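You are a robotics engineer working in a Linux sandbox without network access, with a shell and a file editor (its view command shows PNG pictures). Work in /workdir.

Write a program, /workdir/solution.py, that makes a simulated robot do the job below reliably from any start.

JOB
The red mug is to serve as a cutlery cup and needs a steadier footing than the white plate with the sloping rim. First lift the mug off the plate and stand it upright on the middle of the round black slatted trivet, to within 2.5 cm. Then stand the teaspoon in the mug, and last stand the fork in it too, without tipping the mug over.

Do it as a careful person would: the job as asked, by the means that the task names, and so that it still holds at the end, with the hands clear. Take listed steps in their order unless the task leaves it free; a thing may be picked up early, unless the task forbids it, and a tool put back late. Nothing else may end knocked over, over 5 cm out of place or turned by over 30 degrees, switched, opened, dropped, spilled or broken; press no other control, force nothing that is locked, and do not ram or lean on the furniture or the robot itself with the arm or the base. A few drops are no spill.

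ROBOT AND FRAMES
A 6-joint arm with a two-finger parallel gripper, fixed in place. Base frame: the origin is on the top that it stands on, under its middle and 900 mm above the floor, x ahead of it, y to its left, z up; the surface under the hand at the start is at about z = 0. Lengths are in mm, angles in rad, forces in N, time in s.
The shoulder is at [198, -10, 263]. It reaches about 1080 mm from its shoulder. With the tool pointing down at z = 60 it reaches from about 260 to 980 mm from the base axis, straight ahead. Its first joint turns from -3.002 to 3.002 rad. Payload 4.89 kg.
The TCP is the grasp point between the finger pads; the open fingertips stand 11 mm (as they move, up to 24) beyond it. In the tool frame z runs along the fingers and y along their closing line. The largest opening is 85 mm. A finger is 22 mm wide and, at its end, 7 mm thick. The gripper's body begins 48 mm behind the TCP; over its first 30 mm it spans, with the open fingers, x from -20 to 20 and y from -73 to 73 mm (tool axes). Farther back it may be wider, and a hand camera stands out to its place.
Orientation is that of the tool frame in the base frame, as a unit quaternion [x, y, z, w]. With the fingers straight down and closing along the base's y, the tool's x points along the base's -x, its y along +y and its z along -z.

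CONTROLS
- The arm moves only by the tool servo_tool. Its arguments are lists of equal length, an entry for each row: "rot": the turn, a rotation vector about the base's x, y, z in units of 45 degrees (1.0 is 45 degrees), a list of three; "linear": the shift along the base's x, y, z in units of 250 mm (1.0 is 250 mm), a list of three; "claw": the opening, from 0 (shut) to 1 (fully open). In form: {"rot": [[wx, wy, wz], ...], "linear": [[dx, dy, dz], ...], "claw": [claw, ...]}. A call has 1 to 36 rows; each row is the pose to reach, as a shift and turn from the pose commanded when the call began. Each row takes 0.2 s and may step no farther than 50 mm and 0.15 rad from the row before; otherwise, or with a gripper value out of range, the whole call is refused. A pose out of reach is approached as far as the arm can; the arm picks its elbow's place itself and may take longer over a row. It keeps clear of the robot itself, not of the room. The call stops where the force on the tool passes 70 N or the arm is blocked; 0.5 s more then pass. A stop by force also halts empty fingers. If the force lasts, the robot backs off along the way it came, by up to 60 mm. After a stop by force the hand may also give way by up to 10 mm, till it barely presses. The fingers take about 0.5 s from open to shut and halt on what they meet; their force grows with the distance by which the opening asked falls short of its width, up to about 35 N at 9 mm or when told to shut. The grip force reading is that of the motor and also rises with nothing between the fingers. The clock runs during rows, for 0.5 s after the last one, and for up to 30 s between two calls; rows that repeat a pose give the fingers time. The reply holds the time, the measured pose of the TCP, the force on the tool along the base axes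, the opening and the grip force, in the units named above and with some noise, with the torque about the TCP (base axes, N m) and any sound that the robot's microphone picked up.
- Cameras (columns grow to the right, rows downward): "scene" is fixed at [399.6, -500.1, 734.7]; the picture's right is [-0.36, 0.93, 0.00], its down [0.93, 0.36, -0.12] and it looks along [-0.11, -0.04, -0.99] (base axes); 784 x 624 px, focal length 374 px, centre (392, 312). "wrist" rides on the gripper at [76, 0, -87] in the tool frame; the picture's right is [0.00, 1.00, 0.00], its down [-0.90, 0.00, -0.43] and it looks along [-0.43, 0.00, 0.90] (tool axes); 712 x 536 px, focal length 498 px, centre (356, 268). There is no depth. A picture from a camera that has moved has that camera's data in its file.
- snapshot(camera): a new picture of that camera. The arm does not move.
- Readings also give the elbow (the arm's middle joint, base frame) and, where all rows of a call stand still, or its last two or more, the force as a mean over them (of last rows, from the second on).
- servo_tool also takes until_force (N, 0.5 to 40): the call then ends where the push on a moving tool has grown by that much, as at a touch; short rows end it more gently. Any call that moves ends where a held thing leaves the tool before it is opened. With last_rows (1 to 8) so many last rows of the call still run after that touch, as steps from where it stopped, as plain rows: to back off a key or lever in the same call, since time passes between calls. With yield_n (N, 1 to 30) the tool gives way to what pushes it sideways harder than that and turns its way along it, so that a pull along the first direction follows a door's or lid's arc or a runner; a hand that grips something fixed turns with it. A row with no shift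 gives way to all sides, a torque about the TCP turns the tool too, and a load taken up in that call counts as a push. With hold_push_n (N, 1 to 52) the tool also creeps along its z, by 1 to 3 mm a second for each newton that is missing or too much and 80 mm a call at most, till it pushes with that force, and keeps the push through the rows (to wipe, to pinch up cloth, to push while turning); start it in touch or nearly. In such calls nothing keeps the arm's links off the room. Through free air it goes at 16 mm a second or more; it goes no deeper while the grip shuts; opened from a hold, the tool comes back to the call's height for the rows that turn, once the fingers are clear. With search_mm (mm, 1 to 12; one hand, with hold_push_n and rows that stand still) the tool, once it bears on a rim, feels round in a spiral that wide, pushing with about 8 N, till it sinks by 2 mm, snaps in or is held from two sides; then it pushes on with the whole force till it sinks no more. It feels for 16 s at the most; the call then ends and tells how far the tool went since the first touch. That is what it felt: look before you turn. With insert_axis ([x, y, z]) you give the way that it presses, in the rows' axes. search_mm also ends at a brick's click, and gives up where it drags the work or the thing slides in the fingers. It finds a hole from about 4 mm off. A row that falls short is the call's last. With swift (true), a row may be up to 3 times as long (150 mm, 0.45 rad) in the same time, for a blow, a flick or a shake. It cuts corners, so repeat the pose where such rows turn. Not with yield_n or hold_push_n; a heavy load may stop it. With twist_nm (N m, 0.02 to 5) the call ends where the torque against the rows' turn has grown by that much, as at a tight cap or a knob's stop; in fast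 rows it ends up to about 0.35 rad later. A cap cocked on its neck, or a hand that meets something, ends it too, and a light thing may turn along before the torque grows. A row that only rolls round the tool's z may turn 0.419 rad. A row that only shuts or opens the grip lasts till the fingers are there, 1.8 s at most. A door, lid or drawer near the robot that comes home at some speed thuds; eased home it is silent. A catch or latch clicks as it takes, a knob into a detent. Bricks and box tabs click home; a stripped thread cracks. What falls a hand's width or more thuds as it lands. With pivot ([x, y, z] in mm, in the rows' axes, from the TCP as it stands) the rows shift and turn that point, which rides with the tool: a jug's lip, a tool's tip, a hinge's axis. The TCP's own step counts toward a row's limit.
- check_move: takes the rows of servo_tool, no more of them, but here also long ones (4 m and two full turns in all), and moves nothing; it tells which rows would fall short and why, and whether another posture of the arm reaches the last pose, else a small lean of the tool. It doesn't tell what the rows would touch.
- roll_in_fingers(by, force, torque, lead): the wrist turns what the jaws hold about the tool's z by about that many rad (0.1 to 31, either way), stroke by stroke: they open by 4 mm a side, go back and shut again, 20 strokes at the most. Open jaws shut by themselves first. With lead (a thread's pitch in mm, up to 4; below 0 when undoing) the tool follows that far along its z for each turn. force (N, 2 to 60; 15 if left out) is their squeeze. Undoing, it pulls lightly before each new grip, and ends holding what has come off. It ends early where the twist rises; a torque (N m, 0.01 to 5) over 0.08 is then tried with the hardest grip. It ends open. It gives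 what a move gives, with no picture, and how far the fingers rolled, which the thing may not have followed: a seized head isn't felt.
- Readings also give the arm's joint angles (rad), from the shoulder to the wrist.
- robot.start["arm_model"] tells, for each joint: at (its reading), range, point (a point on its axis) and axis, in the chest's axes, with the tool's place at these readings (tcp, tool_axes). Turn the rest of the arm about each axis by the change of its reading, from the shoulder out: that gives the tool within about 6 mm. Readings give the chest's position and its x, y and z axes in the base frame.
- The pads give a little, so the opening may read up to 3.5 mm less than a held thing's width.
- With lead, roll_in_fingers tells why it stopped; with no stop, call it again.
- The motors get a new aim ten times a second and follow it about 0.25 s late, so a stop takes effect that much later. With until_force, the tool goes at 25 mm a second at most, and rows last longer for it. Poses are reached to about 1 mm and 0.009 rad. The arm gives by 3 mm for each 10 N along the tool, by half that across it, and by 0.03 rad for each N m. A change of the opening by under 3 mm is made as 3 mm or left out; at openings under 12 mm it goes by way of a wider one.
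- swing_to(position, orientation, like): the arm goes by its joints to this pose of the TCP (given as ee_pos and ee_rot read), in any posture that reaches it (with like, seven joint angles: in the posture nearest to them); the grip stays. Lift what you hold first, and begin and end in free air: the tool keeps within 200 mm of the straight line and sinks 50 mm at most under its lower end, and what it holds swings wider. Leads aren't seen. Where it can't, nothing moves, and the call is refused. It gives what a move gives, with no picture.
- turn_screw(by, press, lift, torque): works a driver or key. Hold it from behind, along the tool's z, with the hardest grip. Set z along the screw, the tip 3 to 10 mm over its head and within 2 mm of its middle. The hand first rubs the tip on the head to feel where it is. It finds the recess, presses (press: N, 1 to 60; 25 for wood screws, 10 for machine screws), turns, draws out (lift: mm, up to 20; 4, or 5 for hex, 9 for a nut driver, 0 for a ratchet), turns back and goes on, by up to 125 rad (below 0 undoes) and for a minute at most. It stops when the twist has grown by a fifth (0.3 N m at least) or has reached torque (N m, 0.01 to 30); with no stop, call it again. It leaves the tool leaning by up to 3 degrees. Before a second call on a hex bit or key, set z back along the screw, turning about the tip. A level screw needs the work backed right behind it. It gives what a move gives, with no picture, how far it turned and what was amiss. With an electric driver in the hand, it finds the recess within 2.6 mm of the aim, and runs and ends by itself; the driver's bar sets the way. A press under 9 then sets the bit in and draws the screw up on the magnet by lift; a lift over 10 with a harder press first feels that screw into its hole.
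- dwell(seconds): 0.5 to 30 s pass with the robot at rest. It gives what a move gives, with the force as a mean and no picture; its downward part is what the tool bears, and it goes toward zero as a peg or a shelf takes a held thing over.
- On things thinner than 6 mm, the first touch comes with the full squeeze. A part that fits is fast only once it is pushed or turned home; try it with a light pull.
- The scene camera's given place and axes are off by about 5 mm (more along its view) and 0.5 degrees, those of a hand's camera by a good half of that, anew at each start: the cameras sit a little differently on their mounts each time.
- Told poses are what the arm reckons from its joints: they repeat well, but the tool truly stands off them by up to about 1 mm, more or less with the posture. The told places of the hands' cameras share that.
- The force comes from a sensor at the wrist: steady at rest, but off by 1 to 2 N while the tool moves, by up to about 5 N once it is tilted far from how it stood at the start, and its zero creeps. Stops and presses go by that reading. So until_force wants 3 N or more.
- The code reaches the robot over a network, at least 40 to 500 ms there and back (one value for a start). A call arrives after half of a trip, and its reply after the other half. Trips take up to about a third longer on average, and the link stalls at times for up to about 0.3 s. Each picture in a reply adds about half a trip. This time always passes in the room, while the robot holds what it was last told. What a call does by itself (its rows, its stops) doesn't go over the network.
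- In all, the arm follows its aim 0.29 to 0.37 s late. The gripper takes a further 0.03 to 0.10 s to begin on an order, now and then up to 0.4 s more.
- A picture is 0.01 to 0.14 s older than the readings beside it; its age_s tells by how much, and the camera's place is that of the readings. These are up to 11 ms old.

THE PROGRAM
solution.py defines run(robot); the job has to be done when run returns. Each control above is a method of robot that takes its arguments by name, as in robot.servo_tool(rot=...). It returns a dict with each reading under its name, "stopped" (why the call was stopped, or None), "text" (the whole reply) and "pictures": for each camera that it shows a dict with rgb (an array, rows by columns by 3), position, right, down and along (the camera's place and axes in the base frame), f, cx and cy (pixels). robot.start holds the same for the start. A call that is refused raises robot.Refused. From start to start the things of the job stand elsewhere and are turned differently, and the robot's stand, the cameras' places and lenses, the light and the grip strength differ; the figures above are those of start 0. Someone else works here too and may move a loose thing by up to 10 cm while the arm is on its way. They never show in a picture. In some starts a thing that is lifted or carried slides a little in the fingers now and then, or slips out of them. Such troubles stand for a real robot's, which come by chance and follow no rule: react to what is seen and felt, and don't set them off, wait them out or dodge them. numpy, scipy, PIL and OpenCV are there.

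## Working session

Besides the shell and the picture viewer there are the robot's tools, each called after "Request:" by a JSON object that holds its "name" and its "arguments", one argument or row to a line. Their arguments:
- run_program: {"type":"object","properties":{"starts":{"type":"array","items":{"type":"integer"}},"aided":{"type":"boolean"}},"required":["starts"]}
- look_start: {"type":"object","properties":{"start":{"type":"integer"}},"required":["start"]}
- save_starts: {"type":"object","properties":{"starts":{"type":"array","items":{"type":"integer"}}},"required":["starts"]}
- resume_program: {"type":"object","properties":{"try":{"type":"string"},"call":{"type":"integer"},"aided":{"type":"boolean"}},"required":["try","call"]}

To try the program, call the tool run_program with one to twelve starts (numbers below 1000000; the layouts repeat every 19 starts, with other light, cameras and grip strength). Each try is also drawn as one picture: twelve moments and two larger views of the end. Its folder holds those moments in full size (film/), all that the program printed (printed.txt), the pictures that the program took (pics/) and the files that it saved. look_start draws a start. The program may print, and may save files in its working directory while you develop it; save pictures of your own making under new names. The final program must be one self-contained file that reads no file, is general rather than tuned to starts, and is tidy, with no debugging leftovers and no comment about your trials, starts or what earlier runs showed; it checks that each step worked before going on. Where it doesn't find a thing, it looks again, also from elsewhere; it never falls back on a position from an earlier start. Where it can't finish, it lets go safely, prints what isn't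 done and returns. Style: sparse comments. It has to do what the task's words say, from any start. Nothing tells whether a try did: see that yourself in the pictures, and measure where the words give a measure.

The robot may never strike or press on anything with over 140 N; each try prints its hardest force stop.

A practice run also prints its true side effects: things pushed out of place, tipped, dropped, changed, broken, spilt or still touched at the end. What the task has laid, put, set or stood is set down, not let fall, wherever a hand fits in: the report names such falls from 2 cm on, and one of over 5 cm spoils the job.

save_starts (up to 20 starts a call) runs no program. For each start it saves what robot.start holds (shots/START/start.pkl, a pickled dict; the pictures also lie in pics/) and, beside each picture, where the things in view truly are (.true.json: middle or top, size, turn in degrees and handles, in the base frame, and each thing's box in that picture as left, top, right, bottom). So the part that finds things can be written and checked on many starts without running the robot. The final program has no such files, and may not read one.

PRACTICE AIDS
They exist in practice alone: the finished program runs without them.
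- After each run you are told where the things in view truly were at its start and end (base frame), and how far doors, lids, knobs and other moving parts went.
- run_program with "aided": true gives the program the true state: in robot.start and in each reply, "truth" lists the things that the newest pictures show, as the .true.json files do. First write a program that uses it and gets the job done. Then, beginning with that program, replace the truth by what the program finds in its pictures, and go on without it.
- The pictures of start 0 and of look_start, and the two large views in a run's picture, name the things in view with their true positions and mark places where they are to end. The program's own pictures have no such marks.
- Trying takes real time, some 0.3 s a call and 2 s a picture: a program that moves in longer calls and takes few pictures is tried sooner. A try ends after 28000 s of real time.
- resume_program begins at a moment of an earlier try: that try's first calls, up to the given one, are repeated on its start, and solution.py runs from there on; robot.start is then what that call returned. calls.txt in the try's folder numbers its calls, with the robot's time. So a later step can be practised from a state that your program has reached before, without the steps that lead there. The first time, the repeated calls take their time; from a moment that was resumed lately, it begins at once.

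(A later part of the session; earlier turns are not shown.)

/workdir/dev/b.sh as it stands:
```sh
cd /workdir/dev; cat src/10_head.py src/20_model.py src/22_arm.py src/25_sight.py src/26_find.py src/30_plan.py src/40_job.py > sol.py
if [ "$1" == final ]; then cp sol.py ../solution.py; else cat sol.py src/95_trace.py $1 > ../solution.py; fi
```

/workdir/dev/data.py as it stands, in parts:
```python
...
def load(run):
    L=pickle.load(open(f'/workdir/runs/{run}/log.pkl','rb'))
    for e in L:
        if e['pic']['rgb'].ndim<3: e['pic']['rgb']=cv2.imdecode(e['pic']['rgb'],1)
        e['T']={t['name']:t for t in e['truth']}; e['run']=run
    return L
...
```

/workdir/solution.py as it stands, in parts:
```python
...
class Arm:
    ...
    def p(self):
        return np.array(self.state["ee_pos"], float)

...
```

```bash
cd /workdir/dev; sed -i 's/\btrials\b/guesses/g' src/2[56]*.py; ./b.sh final; awk 'length>120' ../solution.py; grep -n "guesses" ../solution.py; cmp sol.py ../solution.py && python -c "import sol; print('ok')"; cp sol.py final_v1.py
```

```text
752:    guesses = grid(*[np.arange(-7, 7.1, 0.7)] * 3).T
753:    return climb(score, guesses[np.argmax(score(guesses))], [0.3] * 3)
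877:    guesses = near[:2] + grid(*[np.arange(-60, 61, 2)] * 2).T
878:    xy, quality = climb(score, guesses[np.argmax(score(guesses))], (0.7, 0.7), 1)
917:    def rate(guesses, blur):
918:        origins, axes = pose(*guesses.T)
973:    guesses = grid(all_round(3), np.radians(np.arange(-60, 61, 10)), (18, 24, 30), [0]).T
976:        origins, axes = pose(*way, *guesses.T)
979:        for sector in np.array_split(np.arange(len(guesses)), 20):
981:            seeds.append((rough[best], partial(pose, *way), guesses[best]))
ok
```

Request:
{"name": "run_program", "arguments": {
  "starts": [100,101,102,103,104,105]
}}

```text
start 100: the program ran to its end; ended at 291 s after 138 calls; force stops 0; side effects: none; picture: runs/037_start100/film.png
truly, at the start (base frame, mm): mug middle [611.0, -202.0, 54.0], turned 180.0 degrees; trivet middle [684.0, 93.0, 9.0], turned -138.0 degrees; teaspoon middle [395.0, 145.0, 7.0], turned -115.0 degrees; clean mug top [629.0, -202.0, 13.0], turned 180.0 degrees; fork middle [382.0, -59.0, 11.0], turned 62.0 degrees
truly, at the end (base frame, mm): mug middle [671.0, 92.0, 66.0], turned -178.0 degrees; trivet middle [684.0, 93.0, 9.0], turned -138.0 degrees; teaspoon middle [697.0, 105.0, 85.0], turned -126.0 degrees; clean mug top [689.0, 93.0, 25.0], turned -178.0 degrees; fork middle [694.0, 110.0, 109.0], turned 64.0 degrees; dinner plate middle [663.0, -180.0, 13.0], turned 180.0 degrees
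Setback: the teaspoon is not between the fingers.
Setback: stopped in row 6: the held thing left the tool.
Done: the mug stands 4 mm from the trivet's middle, with the teaspoon and the fork in it.

start 101: the program ran to its end; ended at 195 s after 103 calls; force stops 0; side effects: none; picture: runs/037_start101/film.png
truly, at the start (base frame, mm): mug middle [538.0, -201.0, 54.0], turned -180.0 degrees; trivet middle [639.0, 53.0, 9.0], turned -10.0 degrees; teaspoon middle [397.0, -12.0, 7.0], turned -164.0 degrees; clean mug top [556.0, -201.0, 13.0], turned -180.0 degrees; fork middle [245.0, -187.0, 11.0], turned -53.0 degrees
truly, at the end (base frame, mm): mug middle [625.0, 51.0, 66.0], turned -180.0 degrees; trivet middle [639.0, 53.0, 9.0], turned -10.0 degrees; teaspoon middle [660.0, 41.0, 87.0], turned -168.0 degrees; clean mug top [643.0, 51.0, 25.0], turned -180.0 degrees; fork middle [659.0, 31.0, 104.0], turned -43.0 degrees; dinner plate middle [570.0, -224.0, 13.0], turned 180.0 degrees
Done: the mug stands 4 mm from the trivet's middle, with the teaspoon and the fork in it.

start 102: the program ran to its end; ended at 200 s after 105 calls; force stops 0; side effects: none; picture: runs/037_start102/film.png
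truly, at the start (base frame, mm): mug middle [602.0, -183.0, 54.0], turned 179.0 degrees; trivet middle [620.0, 30.0, 9.0], turned 180.0 degrees; teaspoon middle [450.0, 50.0, 7.0], turned -90.0 degrees; fork middle [440.0, -150.0, 11.0], turned -90.0 degrees; egg cup middle [400.0, -350.0, 31.0], turned 180.0 degrees; dinner plate middle [620.0, -230.0, 13.0], turned 180.0 degrees
truly, at the end (base frame, mm): mug middle [602.0, 28.0, 66.0], turned 180.0 degrees; trivet middle [620.0, 30.0, 9.0], turned -180.0 degrees; teaspoon middle [625.0, 27.0, 84.0], turned -50.0 degrees; clean mug top [620.0, 28.0, 25.0], turned 180.0 degrees; fork middle [600.0, 45.0, 105.0], turned 127.0 degrees; dinner plate middle [620.0, -230.0, 13.0], turned 180.0 degrees
Setback: the teaspoon is not between the fingers.
Done: the mug stands 3 mm from the trivet's middle, with the teaspoon and the fork in it.

start 103: the program ran to its end; ended at 164 s after 93 calls; force stops 0; side effects: none; picture: runs/037_start103/film.png
truly, at the start (base frame, mm): mug middle [664.0, -161.0, 54.0], turned -180.0 degrees; trivet middle [747.0, 91.0, 9.0], turned -155.0 degrees; teaspoon middle [423.0, 59.0, 7.0], turned 163.0 degrees; clean mug top [682.0, -161.0, 13.0], turned -180.0 degrees; fork middle [388.0, -103.0, 11.0], turned 115.0 degrees; dinner plate middle [696.0, -180.0, 13.0], turned 180.0 degrees; egg cup middle [476.0, -300.0, 31.0], turned 180.0 degrees
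truly, at the end (base frame, mm): mug middle [732.0, 91.0, 66.0], turned 180.0 degrees; trivet middle [747.0, 91.0, 9.0], turned -154.0 degrees; teaspoon middle [753.0, 96.0, 84.0], turned 92.0 degrees; clean mug top [750.0, 91.0, 25.0], turned 180.0 degrees; fork middle [754.0, 65.0, 105.0], turned -70.0 degrees; dinner plate middle [696.0, -180.0, 13.0], turned -180.0 degrees
Done: the mug stands 3 mm from the trivet's middle, with the teaspoon and the fork in it.

start 104: the program ran to its end; ended at 193 s after 92 calls; force stops 0; side effects: none; picture: runs/037_start104/film.png
truly, at the start (base frame, mm): mug middle [530.0, -144.0, 54.0], turned -180.0 degrees; trivet middle [661.0, 160.0, 9.0], turned 116.0 degrees; teaspoon middle [412.0, 168.0, 7.0], turned -162.0 degrees; clean mug top [548.0, -144.0, 13.0], turned -180.0 degrees; fork middle [317.0, 26.0, 11.0], turned -12.0 degrees; dinner plate middle [565.0, -130.0, 13.0], turned 180.0 degrees; egg cup middle [345.0, -250.0, 31.0], turned 180.0 degrees
truly, at the end (base frame, mm): mug middle [646.0, 157.0, 66.0], turned -180.0 degrees; trivet middle [661.0, 160.0, 9.0], turned 116.0 degrees; teaspoon middle [664.0, 148.0, 85.0], turned -31.0 degrees; clean mug top [664.0, 157.0, 25.0], turned -180.0 degrees; fork middle [690.0, 156.0, 105.0], turned -19.0 degrees; dinner plate middle [565.0, -130.0, 13.0], turned -180.0 degrees
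Done: the mug stands 3 mm from the trivet's middle, with the teaspoon and the fork in it.

start 105: the program ran to its end; ended at 237 s after 129 calls; force stops 0; side effects: none; picture: runs/037_start105/film.png
truly, at the start (base frame, mm): mug middle [498.0, -255.0, 54.0], turned -180.0 degrees; trivet middle [514.0, 54.0, 9.0], turned -77.0 degrees; teaspoon middle [350.0, 50.0, 7.0], turned -90.0 degrees; clean mug top [516.0, -255.0, 13.0], turned -180.0 degrees; fork middle [267.0, -34.0, 11.0], turned -69.0 degrees; dinner plate middle [520.0, -230.0, 13.0], turned 180.0 degrees
truly, at the end (base frame, mm): mug middle [498.0, 46.0, 66.0], turned -180.0 degrees; trivet middle [514.0, 54.0, 9.0], turned -77.0 degrees; teaspoon middle [520.0, 42.0, 84.0], turned -76.0 degrees; fork middle [509.0, 71.0, 104.0], turned 93.0 degrees; dinner plate middle [520.0, -230.0, 13.0], turned 180.0 degrees
Setback: stopped in row 6: the held thing left the tool.
Setback: stopped in row 6: the held thing left the tool.
Done: the mug stands 7 mm from the trivet's middle, with the teaspoon and the fork in it.
```

View /workdir/runs/037_start100/film.png

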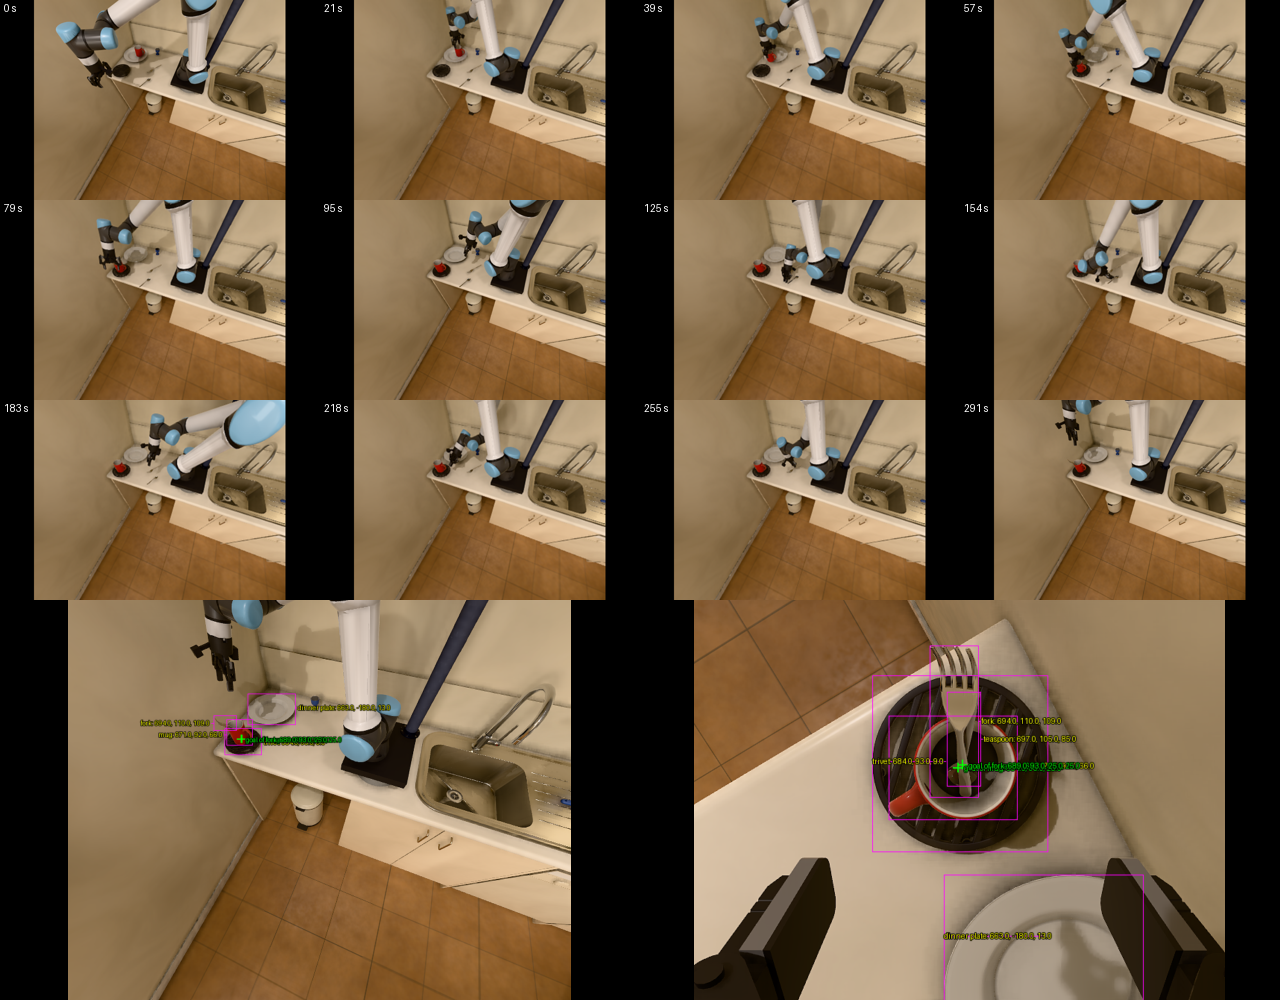

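Request:
{"name": "run_program", "arguments": {
  "starts": [106,107,108,109,110,111]
}}

```text
start 106: the program ran to its end; ended at 255 s after 114 calls; force stops 0; side effects: none; picture: runs/038_start106/film.png
truly, at the start (base frame, mm): mug middle [668.0, -55.0, 54.0], turned 180.0 degrees; trivet middle [738.0, 211.0, 9.0], turned -55.0 degrees; teaspoon middle [377.0, 245.0, 7.0], turned 123.0 degrees; clean mug top [686.0, -55.0, 13.0], turned 180.0 degrees; fork middle [407.0, 30.0, 11.0], turned -137.0 degrees
truly, at the end (base frame, mm): mug middle [721.0, 210.0, 66.0], turned -180.0 degrees; trivet middle [738.0, 211.0, 9.0], turned -55.0 degrees; teaspoon middle [739.0, 218.0, 85.0], turned 118.0 degrees; clean mug top [739.0, 210.0, 25.0], turned -180.0 degrees; fork middle [767.0, 210.0, 106.0], turned 23.0 degrees; dinner plate middle [715.0, -80.0, 13.0], turned 180.0 degrees
Setback: the teaspoon is not between the fingers.
Done: the mug stands 1 mm from the trivet's middle, with the teaspoon and the fork in it.

start 107: the program ran to its end; ended at 183 s after 95 calls; force stops 0; side effects: none; picture: runs/038_start107/film.png
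truly, at the start (base frame, mm): mug middle [532.0, -231.0, 54.0], turned -180.0 degrees; trivet middle [752.0, 87.0, 9.0], turned 91.0 degrees; teaspoon middle [365.0, 41.0, 7.0], turned -129.0 degrees; fork middle [305.0, -106.0, 11.0], turned -24.0 degrees
truly, at the end (base frame, mm): mug middle [739.0, 80.0, 66.0], turned -180.0 degrees; trivet middle [752.0, 87.0, 9.0], turned 91.0 degrees; teaspoon middle [765.0, 89.0, 84.0], turned -88.0 degrees; clean mug top [757.0, 80.0, 25.0], turned -180.0 degrees; fork middle [775.0, 62.0, 104.0], turned -39.0 degrees
Done: the mug stands 8 mm from the trivet's middle, with the teaspoon and the fork in it.

start 108: the program ran to its end; ended at 190 s after 110 calls; force stops 0; side effects: none; picture: runs/038_start108/film.png
truly, at the start (base frame, mm): mug middle [548.0, -256.0, 54.0], turned -180.0 degrees; trivet middle [734.0, 39.0, 9.0], turned -5.0 degrees; teaspoon middle [378.0, -23.0, 7.0], turned 174.0 degrees; clean mug top [566.0, -256.0, 13.0], turned -180.0 degrees; fork middle [298.0, -225.0, 11.0], turned -82.0 degrees; egg cup middle [364.0, -350.0, 31.0], turned 180.0 degrees; dinner plate middle [584.0, -230.0, 13.0], turned 180.0 degrees
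truly, at the end (base frame, mm): mug middle [724.0, 36.0, 66.0], turned 180.0 degrees; trivet middle [734.0, 39.0, 9.0], turned -5.0 degrees; teaspoon middle [760.0, 34.0, 87.0], turned -177.0 degrees; clean mug top [742.0, 36.0, 25.0], turned 180.0 degrees; fork middle [757.0, 16.0, 105.0], turned -44.0 degrees; dinner plate middle [584.0, -230.0, 13.0], turned 180.0 degrees
Setback: stopped in row 6: the held thing left the tool.
Done: the mug stands 9 mm from the trivet's middle, with the teaspoon and the fork in it.

start 109: the program ran to its end; ended at 199 s after 106 calls; force stops 0; side effects: none; picture: runs/038_start109/film.png
truly, at the start (base frame, mm): mug middle [560.0, -200.0, 54.0], turned -180.0 degrees; trivet middle [702.0, 99.0, 9.0], turned 124.0 degrees; teaspoon middle [374.0, 68.0, 7.0], turned -97.0 degrees; clean mug top [578.0, -200.0, 13.0], turned -180.0 degrees; fork middle [256.0, -169.0, 11.0], turned -63.0 degrees; egg cup middle [352.0, -300.0, 31.0], turned 180.0 degrees; dinner plate middle [572.0, -180.0, 13.0], turned 180.0 degrees
truly, at the end (base frame, mm): mug middle [688.0, 99.0, 66.0], turned -180.0 degrees; trivet middle [702.0, 99.0, 9.0], turned 124.0 degrees; teaspoon middle [709.0, 94.0, 84.0], turned -79.0 degrees; clean mug top [706.0, 99.0, 25.0], turned -180.0 degrees; fork middle [699.0, 124.0, 104.0], turned 92.0 degrees; dinner plate middle [572.0, -180.0, 13.0], turned 180.0 degrees
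Setback: the fork is not between the fingers.
Done: the mug stands 3 mm from the trivet's middle, with the teaspoon and the fork in it.

start 110: the program ran to its end; ended at 176 s after 94 calls; force stops 0; side effects: none; picture: runs/038_start110/film.png
truly, at the start (base frame, mm): mug middle [545.0, -250.0, 54.0], turned 180.0 degrees; trivet middle [510.0, 67.0, 9.0], turned -80.0 degrees; teaspoon middle [350.0, -131.0, 7.0], turned 115.0 degrees; clean mug top [563.0, -250.0, 13.0], turned 180.0 degrees; fork middle [297.0, -292.0, 11.0], turned -179.0 degrees; dinner plate middle [566.0, -230.0, 13.0], turned 180.0 degrees; egg cup middle [346.0, -350.0, 31.0], turned 180.0 degrees
truly, at the end (base frame, mm): mug middle [497.0, 58.0, 66.0], turned 179.0 degrees; trivet middle [510.0, 67.0, 9.0], turned -80.0 degrees; teaspoon middle [527.0, 54.0, 84.0], turned 122.0 degrees; clean mug top [515.0, 58.0, 25.0], turned 179.0 degrees; fork middle [501.0, 79.0, 104.0], turned 120.0 degrees; dinner plate middle [566.0, -230.0, 13.0], turned 180.0 degrees
Done: the mug stands 10 mm from the trivet's middle, with the teaspoon and the fork in it.

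start 111: the program ran to its end; ended at 210 s after 103 calls; force stops 0; side effects: none; picture: runs/038_start111/film.png
truly, at the start (base frame, mm): mug middle [266.0, -440.0, 54.0], turned 136.0 degrees; trivet middle [567.0, -318.0, 9.0], turned -129.0 degrees; teaspoon middle [339.0, -71.0, 7.0], turned -24.0 degrees; clean mug top [279.0, -453.0, 13.0], turned 136.0 degrees; fork middle [233.0, -233.0, 11.0], turned -135.0 degrees; dinner plate middle [304.0, -417.0, 13.0], turned 135.0 degrees
truly, at the end (base frame, mm): mug middle [557.0, -308.0, 66.0], turned 138.0 degrees; trivet middle [567.0, -318.0, 9.0], turned -129.0 degrees; teaspoon middle [580.0, -322.0, 86.0], turned -20.0 degrees; clean mug top [570.0, -320.0, 25.0], turned 138.0 degrees; fork middle [582.0, -344.0, 106.0], turned -44.0 degrees; dinner plate middle [304.0, -417.0, 13.0], turned 135.0 degrees
Done: the mug stands 3 mm from the trivet's middle, with the teaspoon and the fork in it.
```

Request:
{"name": "run_program", "arguments": {
  "starts": [112,113,114,115]
}}

```text
start 112: the program ran to its end; ended at 232 s after 111 calls; force stops 0; side effects: none; picture: runs/039_start112/film.png
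truly, at the start (base frame, mm): mug middle [659.0, -208.0, 54.0], turned -180.0 degrees; trivet middle [641.0, 69.0, 9.0], turned -83.0 degrees; teaspoon middle [423.0, 60.0, 7.0], turned 92.0 degrees; clean mug top [677.0, -208.0, 13.0], turned -180.0 degrees; fork middle [305.0, -156.0, 11.0], turned -110.0 degrees
truly, at the end (base frame, mm): mug middle [623.0, 69.0, 66.0], turned -180.0 degrees; trivet middle [641.0, 69.0, 9.0], turned -83.0 degrees; teaspoon middle [644.0, 78.0, 86.0], turned 87.0 degrees; clean mug top [641.0, 69.0, 25.0], turned -180.0 degrees; fork middle [667.0, 80.0, 106.0], turned 51.0 degrees; dinner plate middle [676.0, -180.0, 13.0], turned -180.0 degrees
Done: the mug stands 1 mm from the trivet's middle, with the teaspoon and the fork in it.

start 113: the program ran to its end; ended at 269 s after 136 calls; force stops 0; side effects: none; picture: runs/039_start113/film.png
truly, at the start (base frame, mm): mug middle [42.0, -484.0, 54.0], turned 90.0 degrees; trivet middle [298.0, -616.0, 9.0], turned 89.0 degrees; teaspoon middle [265.0, -291.0, 7.0], turned -125.0 degrees; clean mug top [42.0, -502.0, 13.0], turned 90.0 degrees; fork middle [50.0, -269.0, 11.0], turned -15.0 degrees
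truly, at the end (base frame, mm): mug middle [291.0, -599.0, 66.0], turned 85.0 degrees; trivet middle [298.0, -616.0, 9.0], turned 89.0 degrees; teaspoon middle [289.0, -622.0, 84.0], turned -121.0 degrees; clean mug top [290.0, -617.0, 25.0], turned 85.0 degrees; fork middle [308.0, -597.0, 106.0], turned 28.0 degrees; dinner plate middle [20.0, -482.0, 13.0], turned 90.0 degrees
Setback: the mug has slid in the fingers.
Setback: the mug does not get to the middle of the trivet.
Done: the mug stands 8 mm from the trivet's middle, with the teaspoon and the fork in it.

start 114: the program ran to its end; ended at 224 s after 130 calls; force stops 0; side effects: none; picture: runs/039_start114/film.png
truly, at the start (base frame, mm): mug middle [318.0, -557.0, 54.0], turned 135.0 degrees; trivet middle [484.0, -392.0, 9.0], turned 135.0 degrees; teaspoon middle [158.0, -284.0, 7.0], turned -157.0 degrees; clean mug top [330.0, -569.0, 13.0], turned 135.0 degrees; fork middle [248.0, -317.0, 11.0], turned 52.0 degrees; dinner plate middle [301.0, -576.0, 13.0], turned 135.0 degrees; egg cup middle [60.0, -506.0, 31.0], turned 135.0 degrees
truly, at the end (base frame, mm): mug middle [468.0, -389.0, 66.0], turned 136.0 degrees; trivet middle [484.0, -392.0, 9.0], turned 135.0 degrees; teaspoon middle [499.0, -396.0, 87.0], turned -170.0 degrees; clean mug top [480.0, -402.0, 25.0], turned 136.0 degrees; fork middle [489.0, -378.0, 104.0], turned 62.0 degrees; dinner plate middle [301.0, -576.0, 13.0], turned 135.0 degrees
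Setback: the mug has slid in the fingers.
Setback: stopped in row 6: the held thing left the tool.
Done: the mug stands 11 mm from the trivet's middle, with the teaspoon and the fork in it.

start 115: the program ran to its end; ended at 177 s after 90 calls; force stops 0; side effects: none; picture: runs/039_start115/film.png
truly, at the start (base frame, mm): mug middle [564.0, -187.0, 54.0], turned -180.0 degrees; trivet middle [562.0, 97.0, 9.0], turned 31.0 degrees; teaspoon middle [339.0, 128.0, 7.0], turned -151.0 degrees; clean mug top [582.0, -187.0, 13.0], turned -180.0 degrees; fork middle [262.0, -140.0, 11.0], turned -102.0 degrees; egg cup middle [315.0, -300.0, 31.0], turned 180.0 degrees; dinner plate middle [535.0, -180.0, 13.0], turned 180.0 degrees
truly, at the end (base frame, mm): mug middle [545.0, 90.0, 66.0], turned -180.0 degrees; trivet middle [562.0, 97.0, 9.0], turned 31.0 degrees; teaspoon middle [579.0, 90.0, 85.0], turned -147.0 degrees; fork middle [567.0, 64.0, 104.0], turned -77.0 degrees; dinner plate middle [535.0, -180.0, 13.0], turned -180.0 degrees
Done: the mug stands 6 mm from the trivet's middle, with the teaspoon and the fork in it.
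```

Request:
{"name": "run_program", "arguments": {
  "starts": [116,117,118]
}}

```text
start 116: the program ran to its end; ended at 186 s after 90 calls; force stops 0; side effects: none; picture: runs/040_start116/film.png
truly, at the start (base frame, mm): mug middle [419.0, -88.0, 54.0], turned -180.0 degrees; trivet middle [575.0, 197.0, 9.0], turned 123.0 degrees; teaspoon middle [286.0, 217.0, 7.0], turned -99.0 degrees; clean mug top [437.0, -88.0, 13.0], turned -180.0 degrees; fork middle [242.0, 28.0, 11.0], turned 91.0 degrees; dinner plate middle [440.0, -80.0, 13.0], turned 180.0 degrees; egg cup middle [220.0, -200.0, 31.0], turned 180.0 degrees
truly, at the end (base frame, mm): mug middle [562.0, 192.0, 66.0], turned 180.0 degrees; trivet middle [575.0, 197.0, 9.0], turned 123.0 degrees; teaspoon middle [587.0, 209.0, 87.0], turned -104.0 degrees; clean mug top [580.0, 192.0, 25.0], turned 180.0 degrees; fork middle [569.0, 215.0, 105.0], turned 104.0 degrees; dinner plate middle [440.0, -80.0, 13.0], turned -180.0 degrees
Done: the mug stands 8 mm from the trivet's middle, with the teaspoon and the fork in it.

start 117: the program ran to its end; ended at 195 s after 110 calls; force stops 0; side effects: none; picture: runs/040_start117/film.png
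truly, at the start (base frame, mm): mug middle [612.0, -259.0, 54.0], turned -180.0 degrees; trivet middle [759.0, 30.0, 9.0], turned 14.0 degrees; teaspoon middle [458.0, 76.0, 7.0], turned -134.0 degrees; clean mug top [630.0, -259.0, 13.0], turned -180.0 degrees; fork middle [358.0, -162.0, 11.0], turned -146.0 degrees; dinner plate middle [620.0, -281.0, 13.0], turned 180.0 degrees; egg cup middle [400.0, -401.0, 31.0], turned 180.0 degrees
truly, at the end (base frame, mm): mug middle [744.0, 29.0, 66.0], turned -180.0 degrees; trivet middle [759.0, 30.0, 9.0], turned 14.0 degrees; teaspoon middle [770.0, 28.0, 85.0], turned -55.0 degrees; fork middle [768.0, 3.0, 105.0], turned -62.0 degrees; dinner plate middle [620.0, -281.0, 13.0], turned 180.0 degrees
Setback: the fork is not between the fingers.
Done: the mug stands 2 mm from the trivet's middle, with the teaspoon and the fork in it.

start 118: the program ran to its end; ended at 154 s after 88 calls; force stops 0; side effects: none; picture: runs/040_start118/film.png
truly, at the start (base frame, mm): mug middle [52.0, -475.0, 54.0], turned 90.0 degrees; trivet middle [294.0, -574.0, 9.0], turned 103.0 degrees; teaspoon middle [369.0, -324.0, 7.0], turned -86.0 degrees; clean mug top [52.0, -493.0, 13.0], turned 90.0 degrees; fork middle [208.0, -252.0, 11.0], turned 7.0 degrees
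truly, at the end (base frame, mm): mug middle [295.0, -558.0, 66.0], turned 90.0 degrees; trivet middle [294.0, -574.0, 9.0], turned 103.0 degrees; teaspoon middle [292.0, -582.0, 84.0], turned -85.0 degrees; clean mug top [295.0, -576.0, 25.0], turned 90.0 degrees; fork middle [305.0, -601.0, 105.0], turned -81.0 degrees; dinner plate middle [20.0, -522.0, 13.0], turned 90.0 degrees
Done: the mug stands 3 mm from the trivet's middle, with the teaspoon and the fork in it.
```

```bash
cd /workdir/dev; python - <<'EOF'
import cv2,glob,numpy as np
T=[]
for d in sorted(glob.glob('../runs/0[34]*_start1[01][0-9]'),key=lambda d:d[-3:]):
    im=cv2.imread(d+'/film.png')[600:,694:1226]
    t=cv2.resize(im[10:310,116:416],(300,300)); cv2.putText(t,d[-3:],(4,20),0,0.7,(255,255,0),2); T.append(t)
T+= [np.zeros_like(T[0])]*(-len(T)%5)
cv2.imwrite('a.png',np.vstack([np.hstack(T[i:i+5]) for i in range(0,len(T),5)]))
EOF
cat ../runs/0[34]*_start1[01][0-9]/printed.txt | grep Setback | sed 's/row [0-9]*/row N/' | sort | uniq -c; ls ../runs/039_start113/pics | wc -l; cmp sol.py ../solution.py
```

```text
      5 Setback: stopped in row N: the held thing left the tool.
      2 Setback: the fork is not between the fingers.
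      1 Setback: the mug does not get to the middle of the trivet.
      2 Setback: the mug has slid in the fingers.
      3 Setback: the teaspoon is not between the fingers.
80
```

View /workdir/dev/a.png

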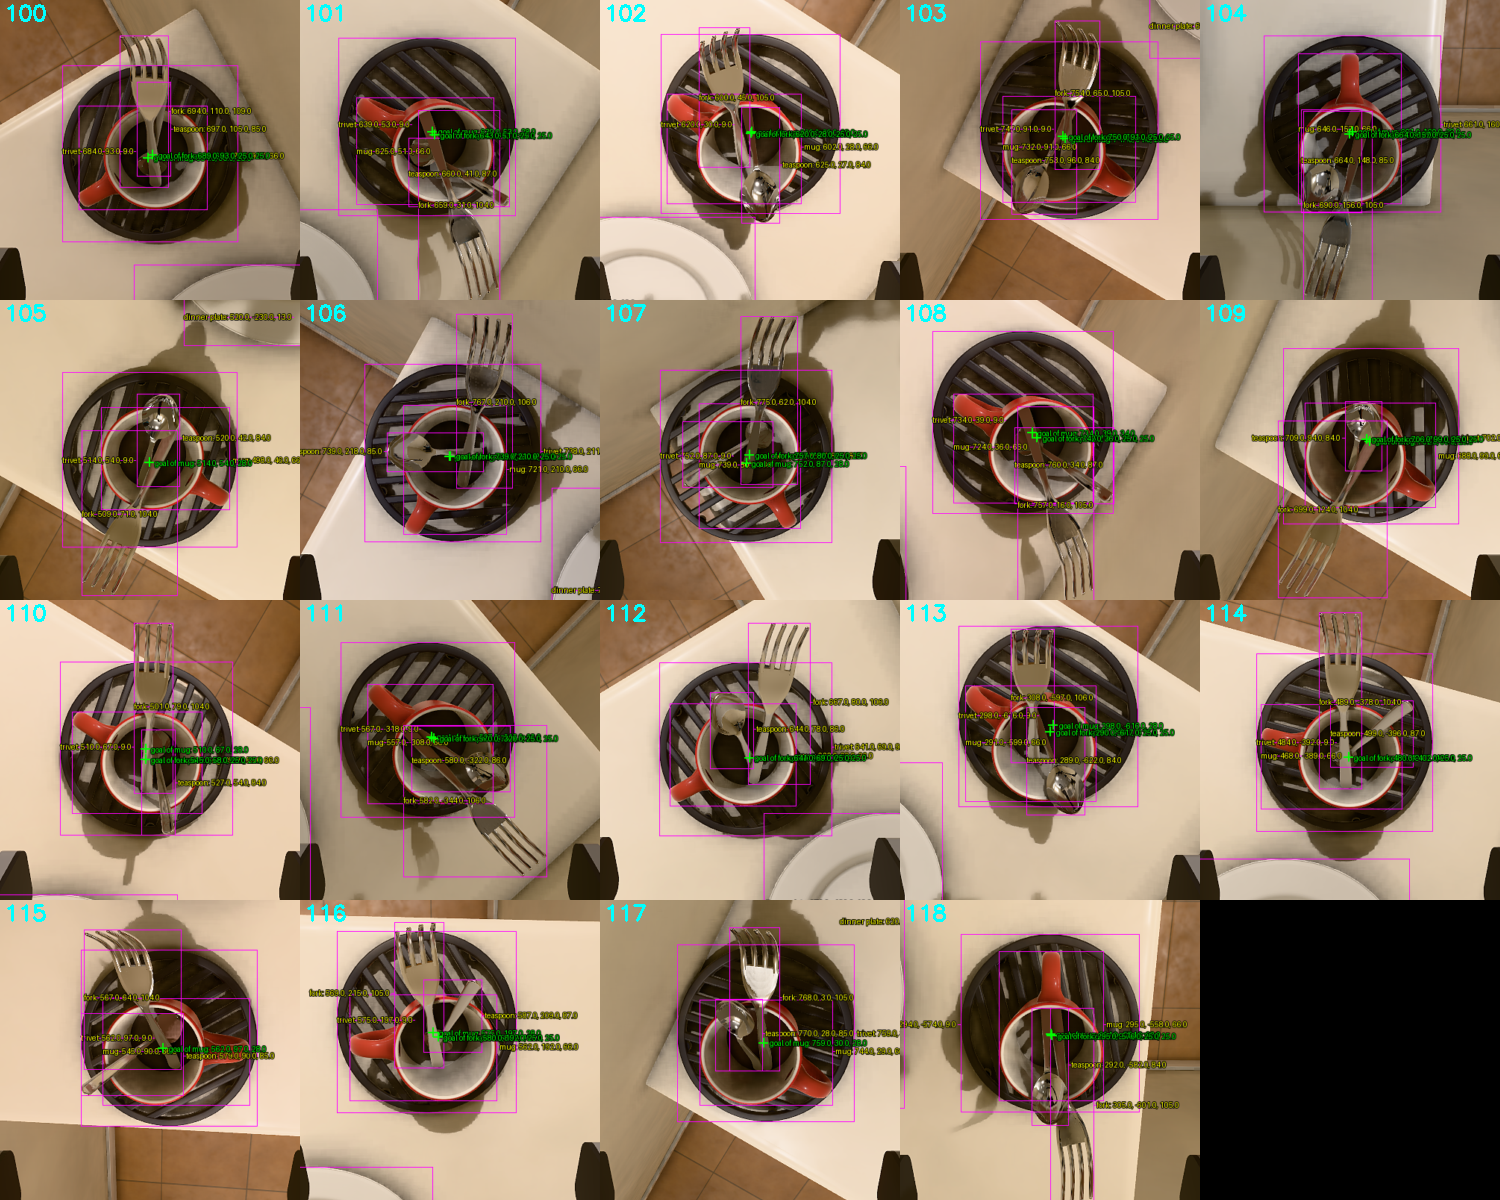

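View /workdir/runs/039_start113/film.png

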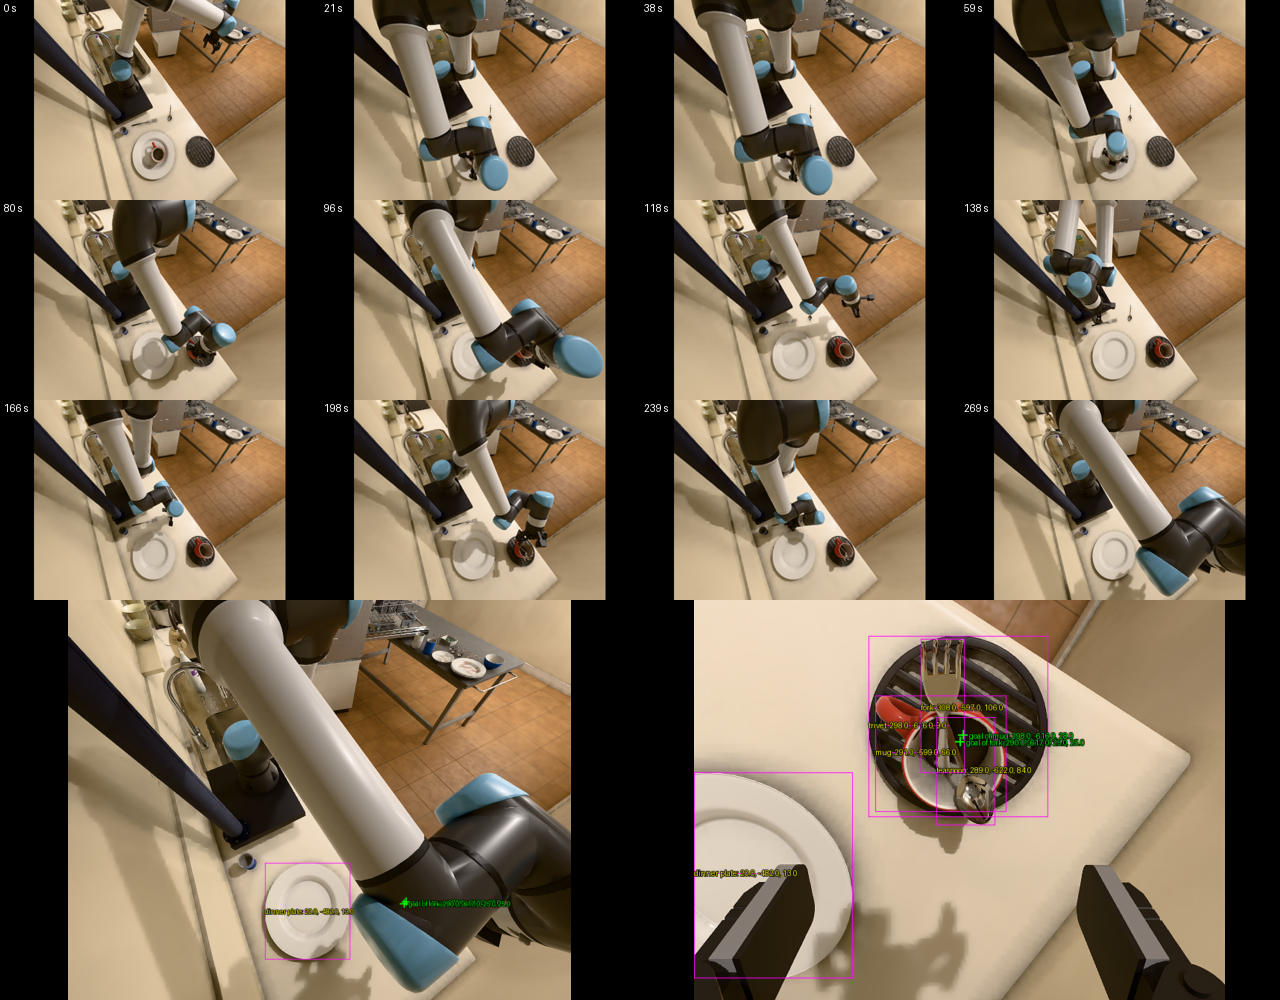

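```bash
cd /workdir/runs; python - <<'EOF'
import glob,json,numpy as np
for s in (100,105,108,114):
    d=glob.glob(f'0[34]*_start{s}')[0]
    out=[]
    for f in sorted(glob.glob(d+'/pics/*wrist.json')):
        j=json.load(open(f)); p=j.get('position') or next(v for k,v in j.items() if 'pos' in k)
        if p[2]<165: out.append((f.split('/')[-1][:3],np.round(p).astype(int).tolist()))
    print(s,out)
EOF
cmp /workdir/dev/final_v1.py /workdir/solution.py && echo same
```

```text
100 [('016', [552, -204, 157]), ('073', [351, 30, 145]), ('079', [352, 30, 70]), ('095', [405, 211, 110]), ('101', [404, 208, 35]), ('117', [398, 206, 158]), ('124', [397, 206, 81]), ('147', [432, 40, 158]), ('153', [431, 42, 82])]
105 [('015', [440, -254, 158]), ('056', [352, -77, 126]), ('063', [350, -75, 52]), ('096', [266, -36, 142]), ('119', [265, -30, 140]), ('141', [266, -37, 140])]
108 [('014', [490, -256, 158]), ('063', [379, -23, 138]), ('074', [632, 36, 144]), ('095', [290, -170, 124]), ('118', [286, -182, 133]), ('129', [670, 106, 155])]
114 [('014', [275, -517, 159]), ('042', [280, -518, 159]), ('083', [282, -238, 142]), ('089', [279, -237, 68]), ('105', [287, -233, 142]), ('112', [286, -234, 66]), ('137', [313, -230, 157]), ('142', [312, -232, 82])]
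same
```

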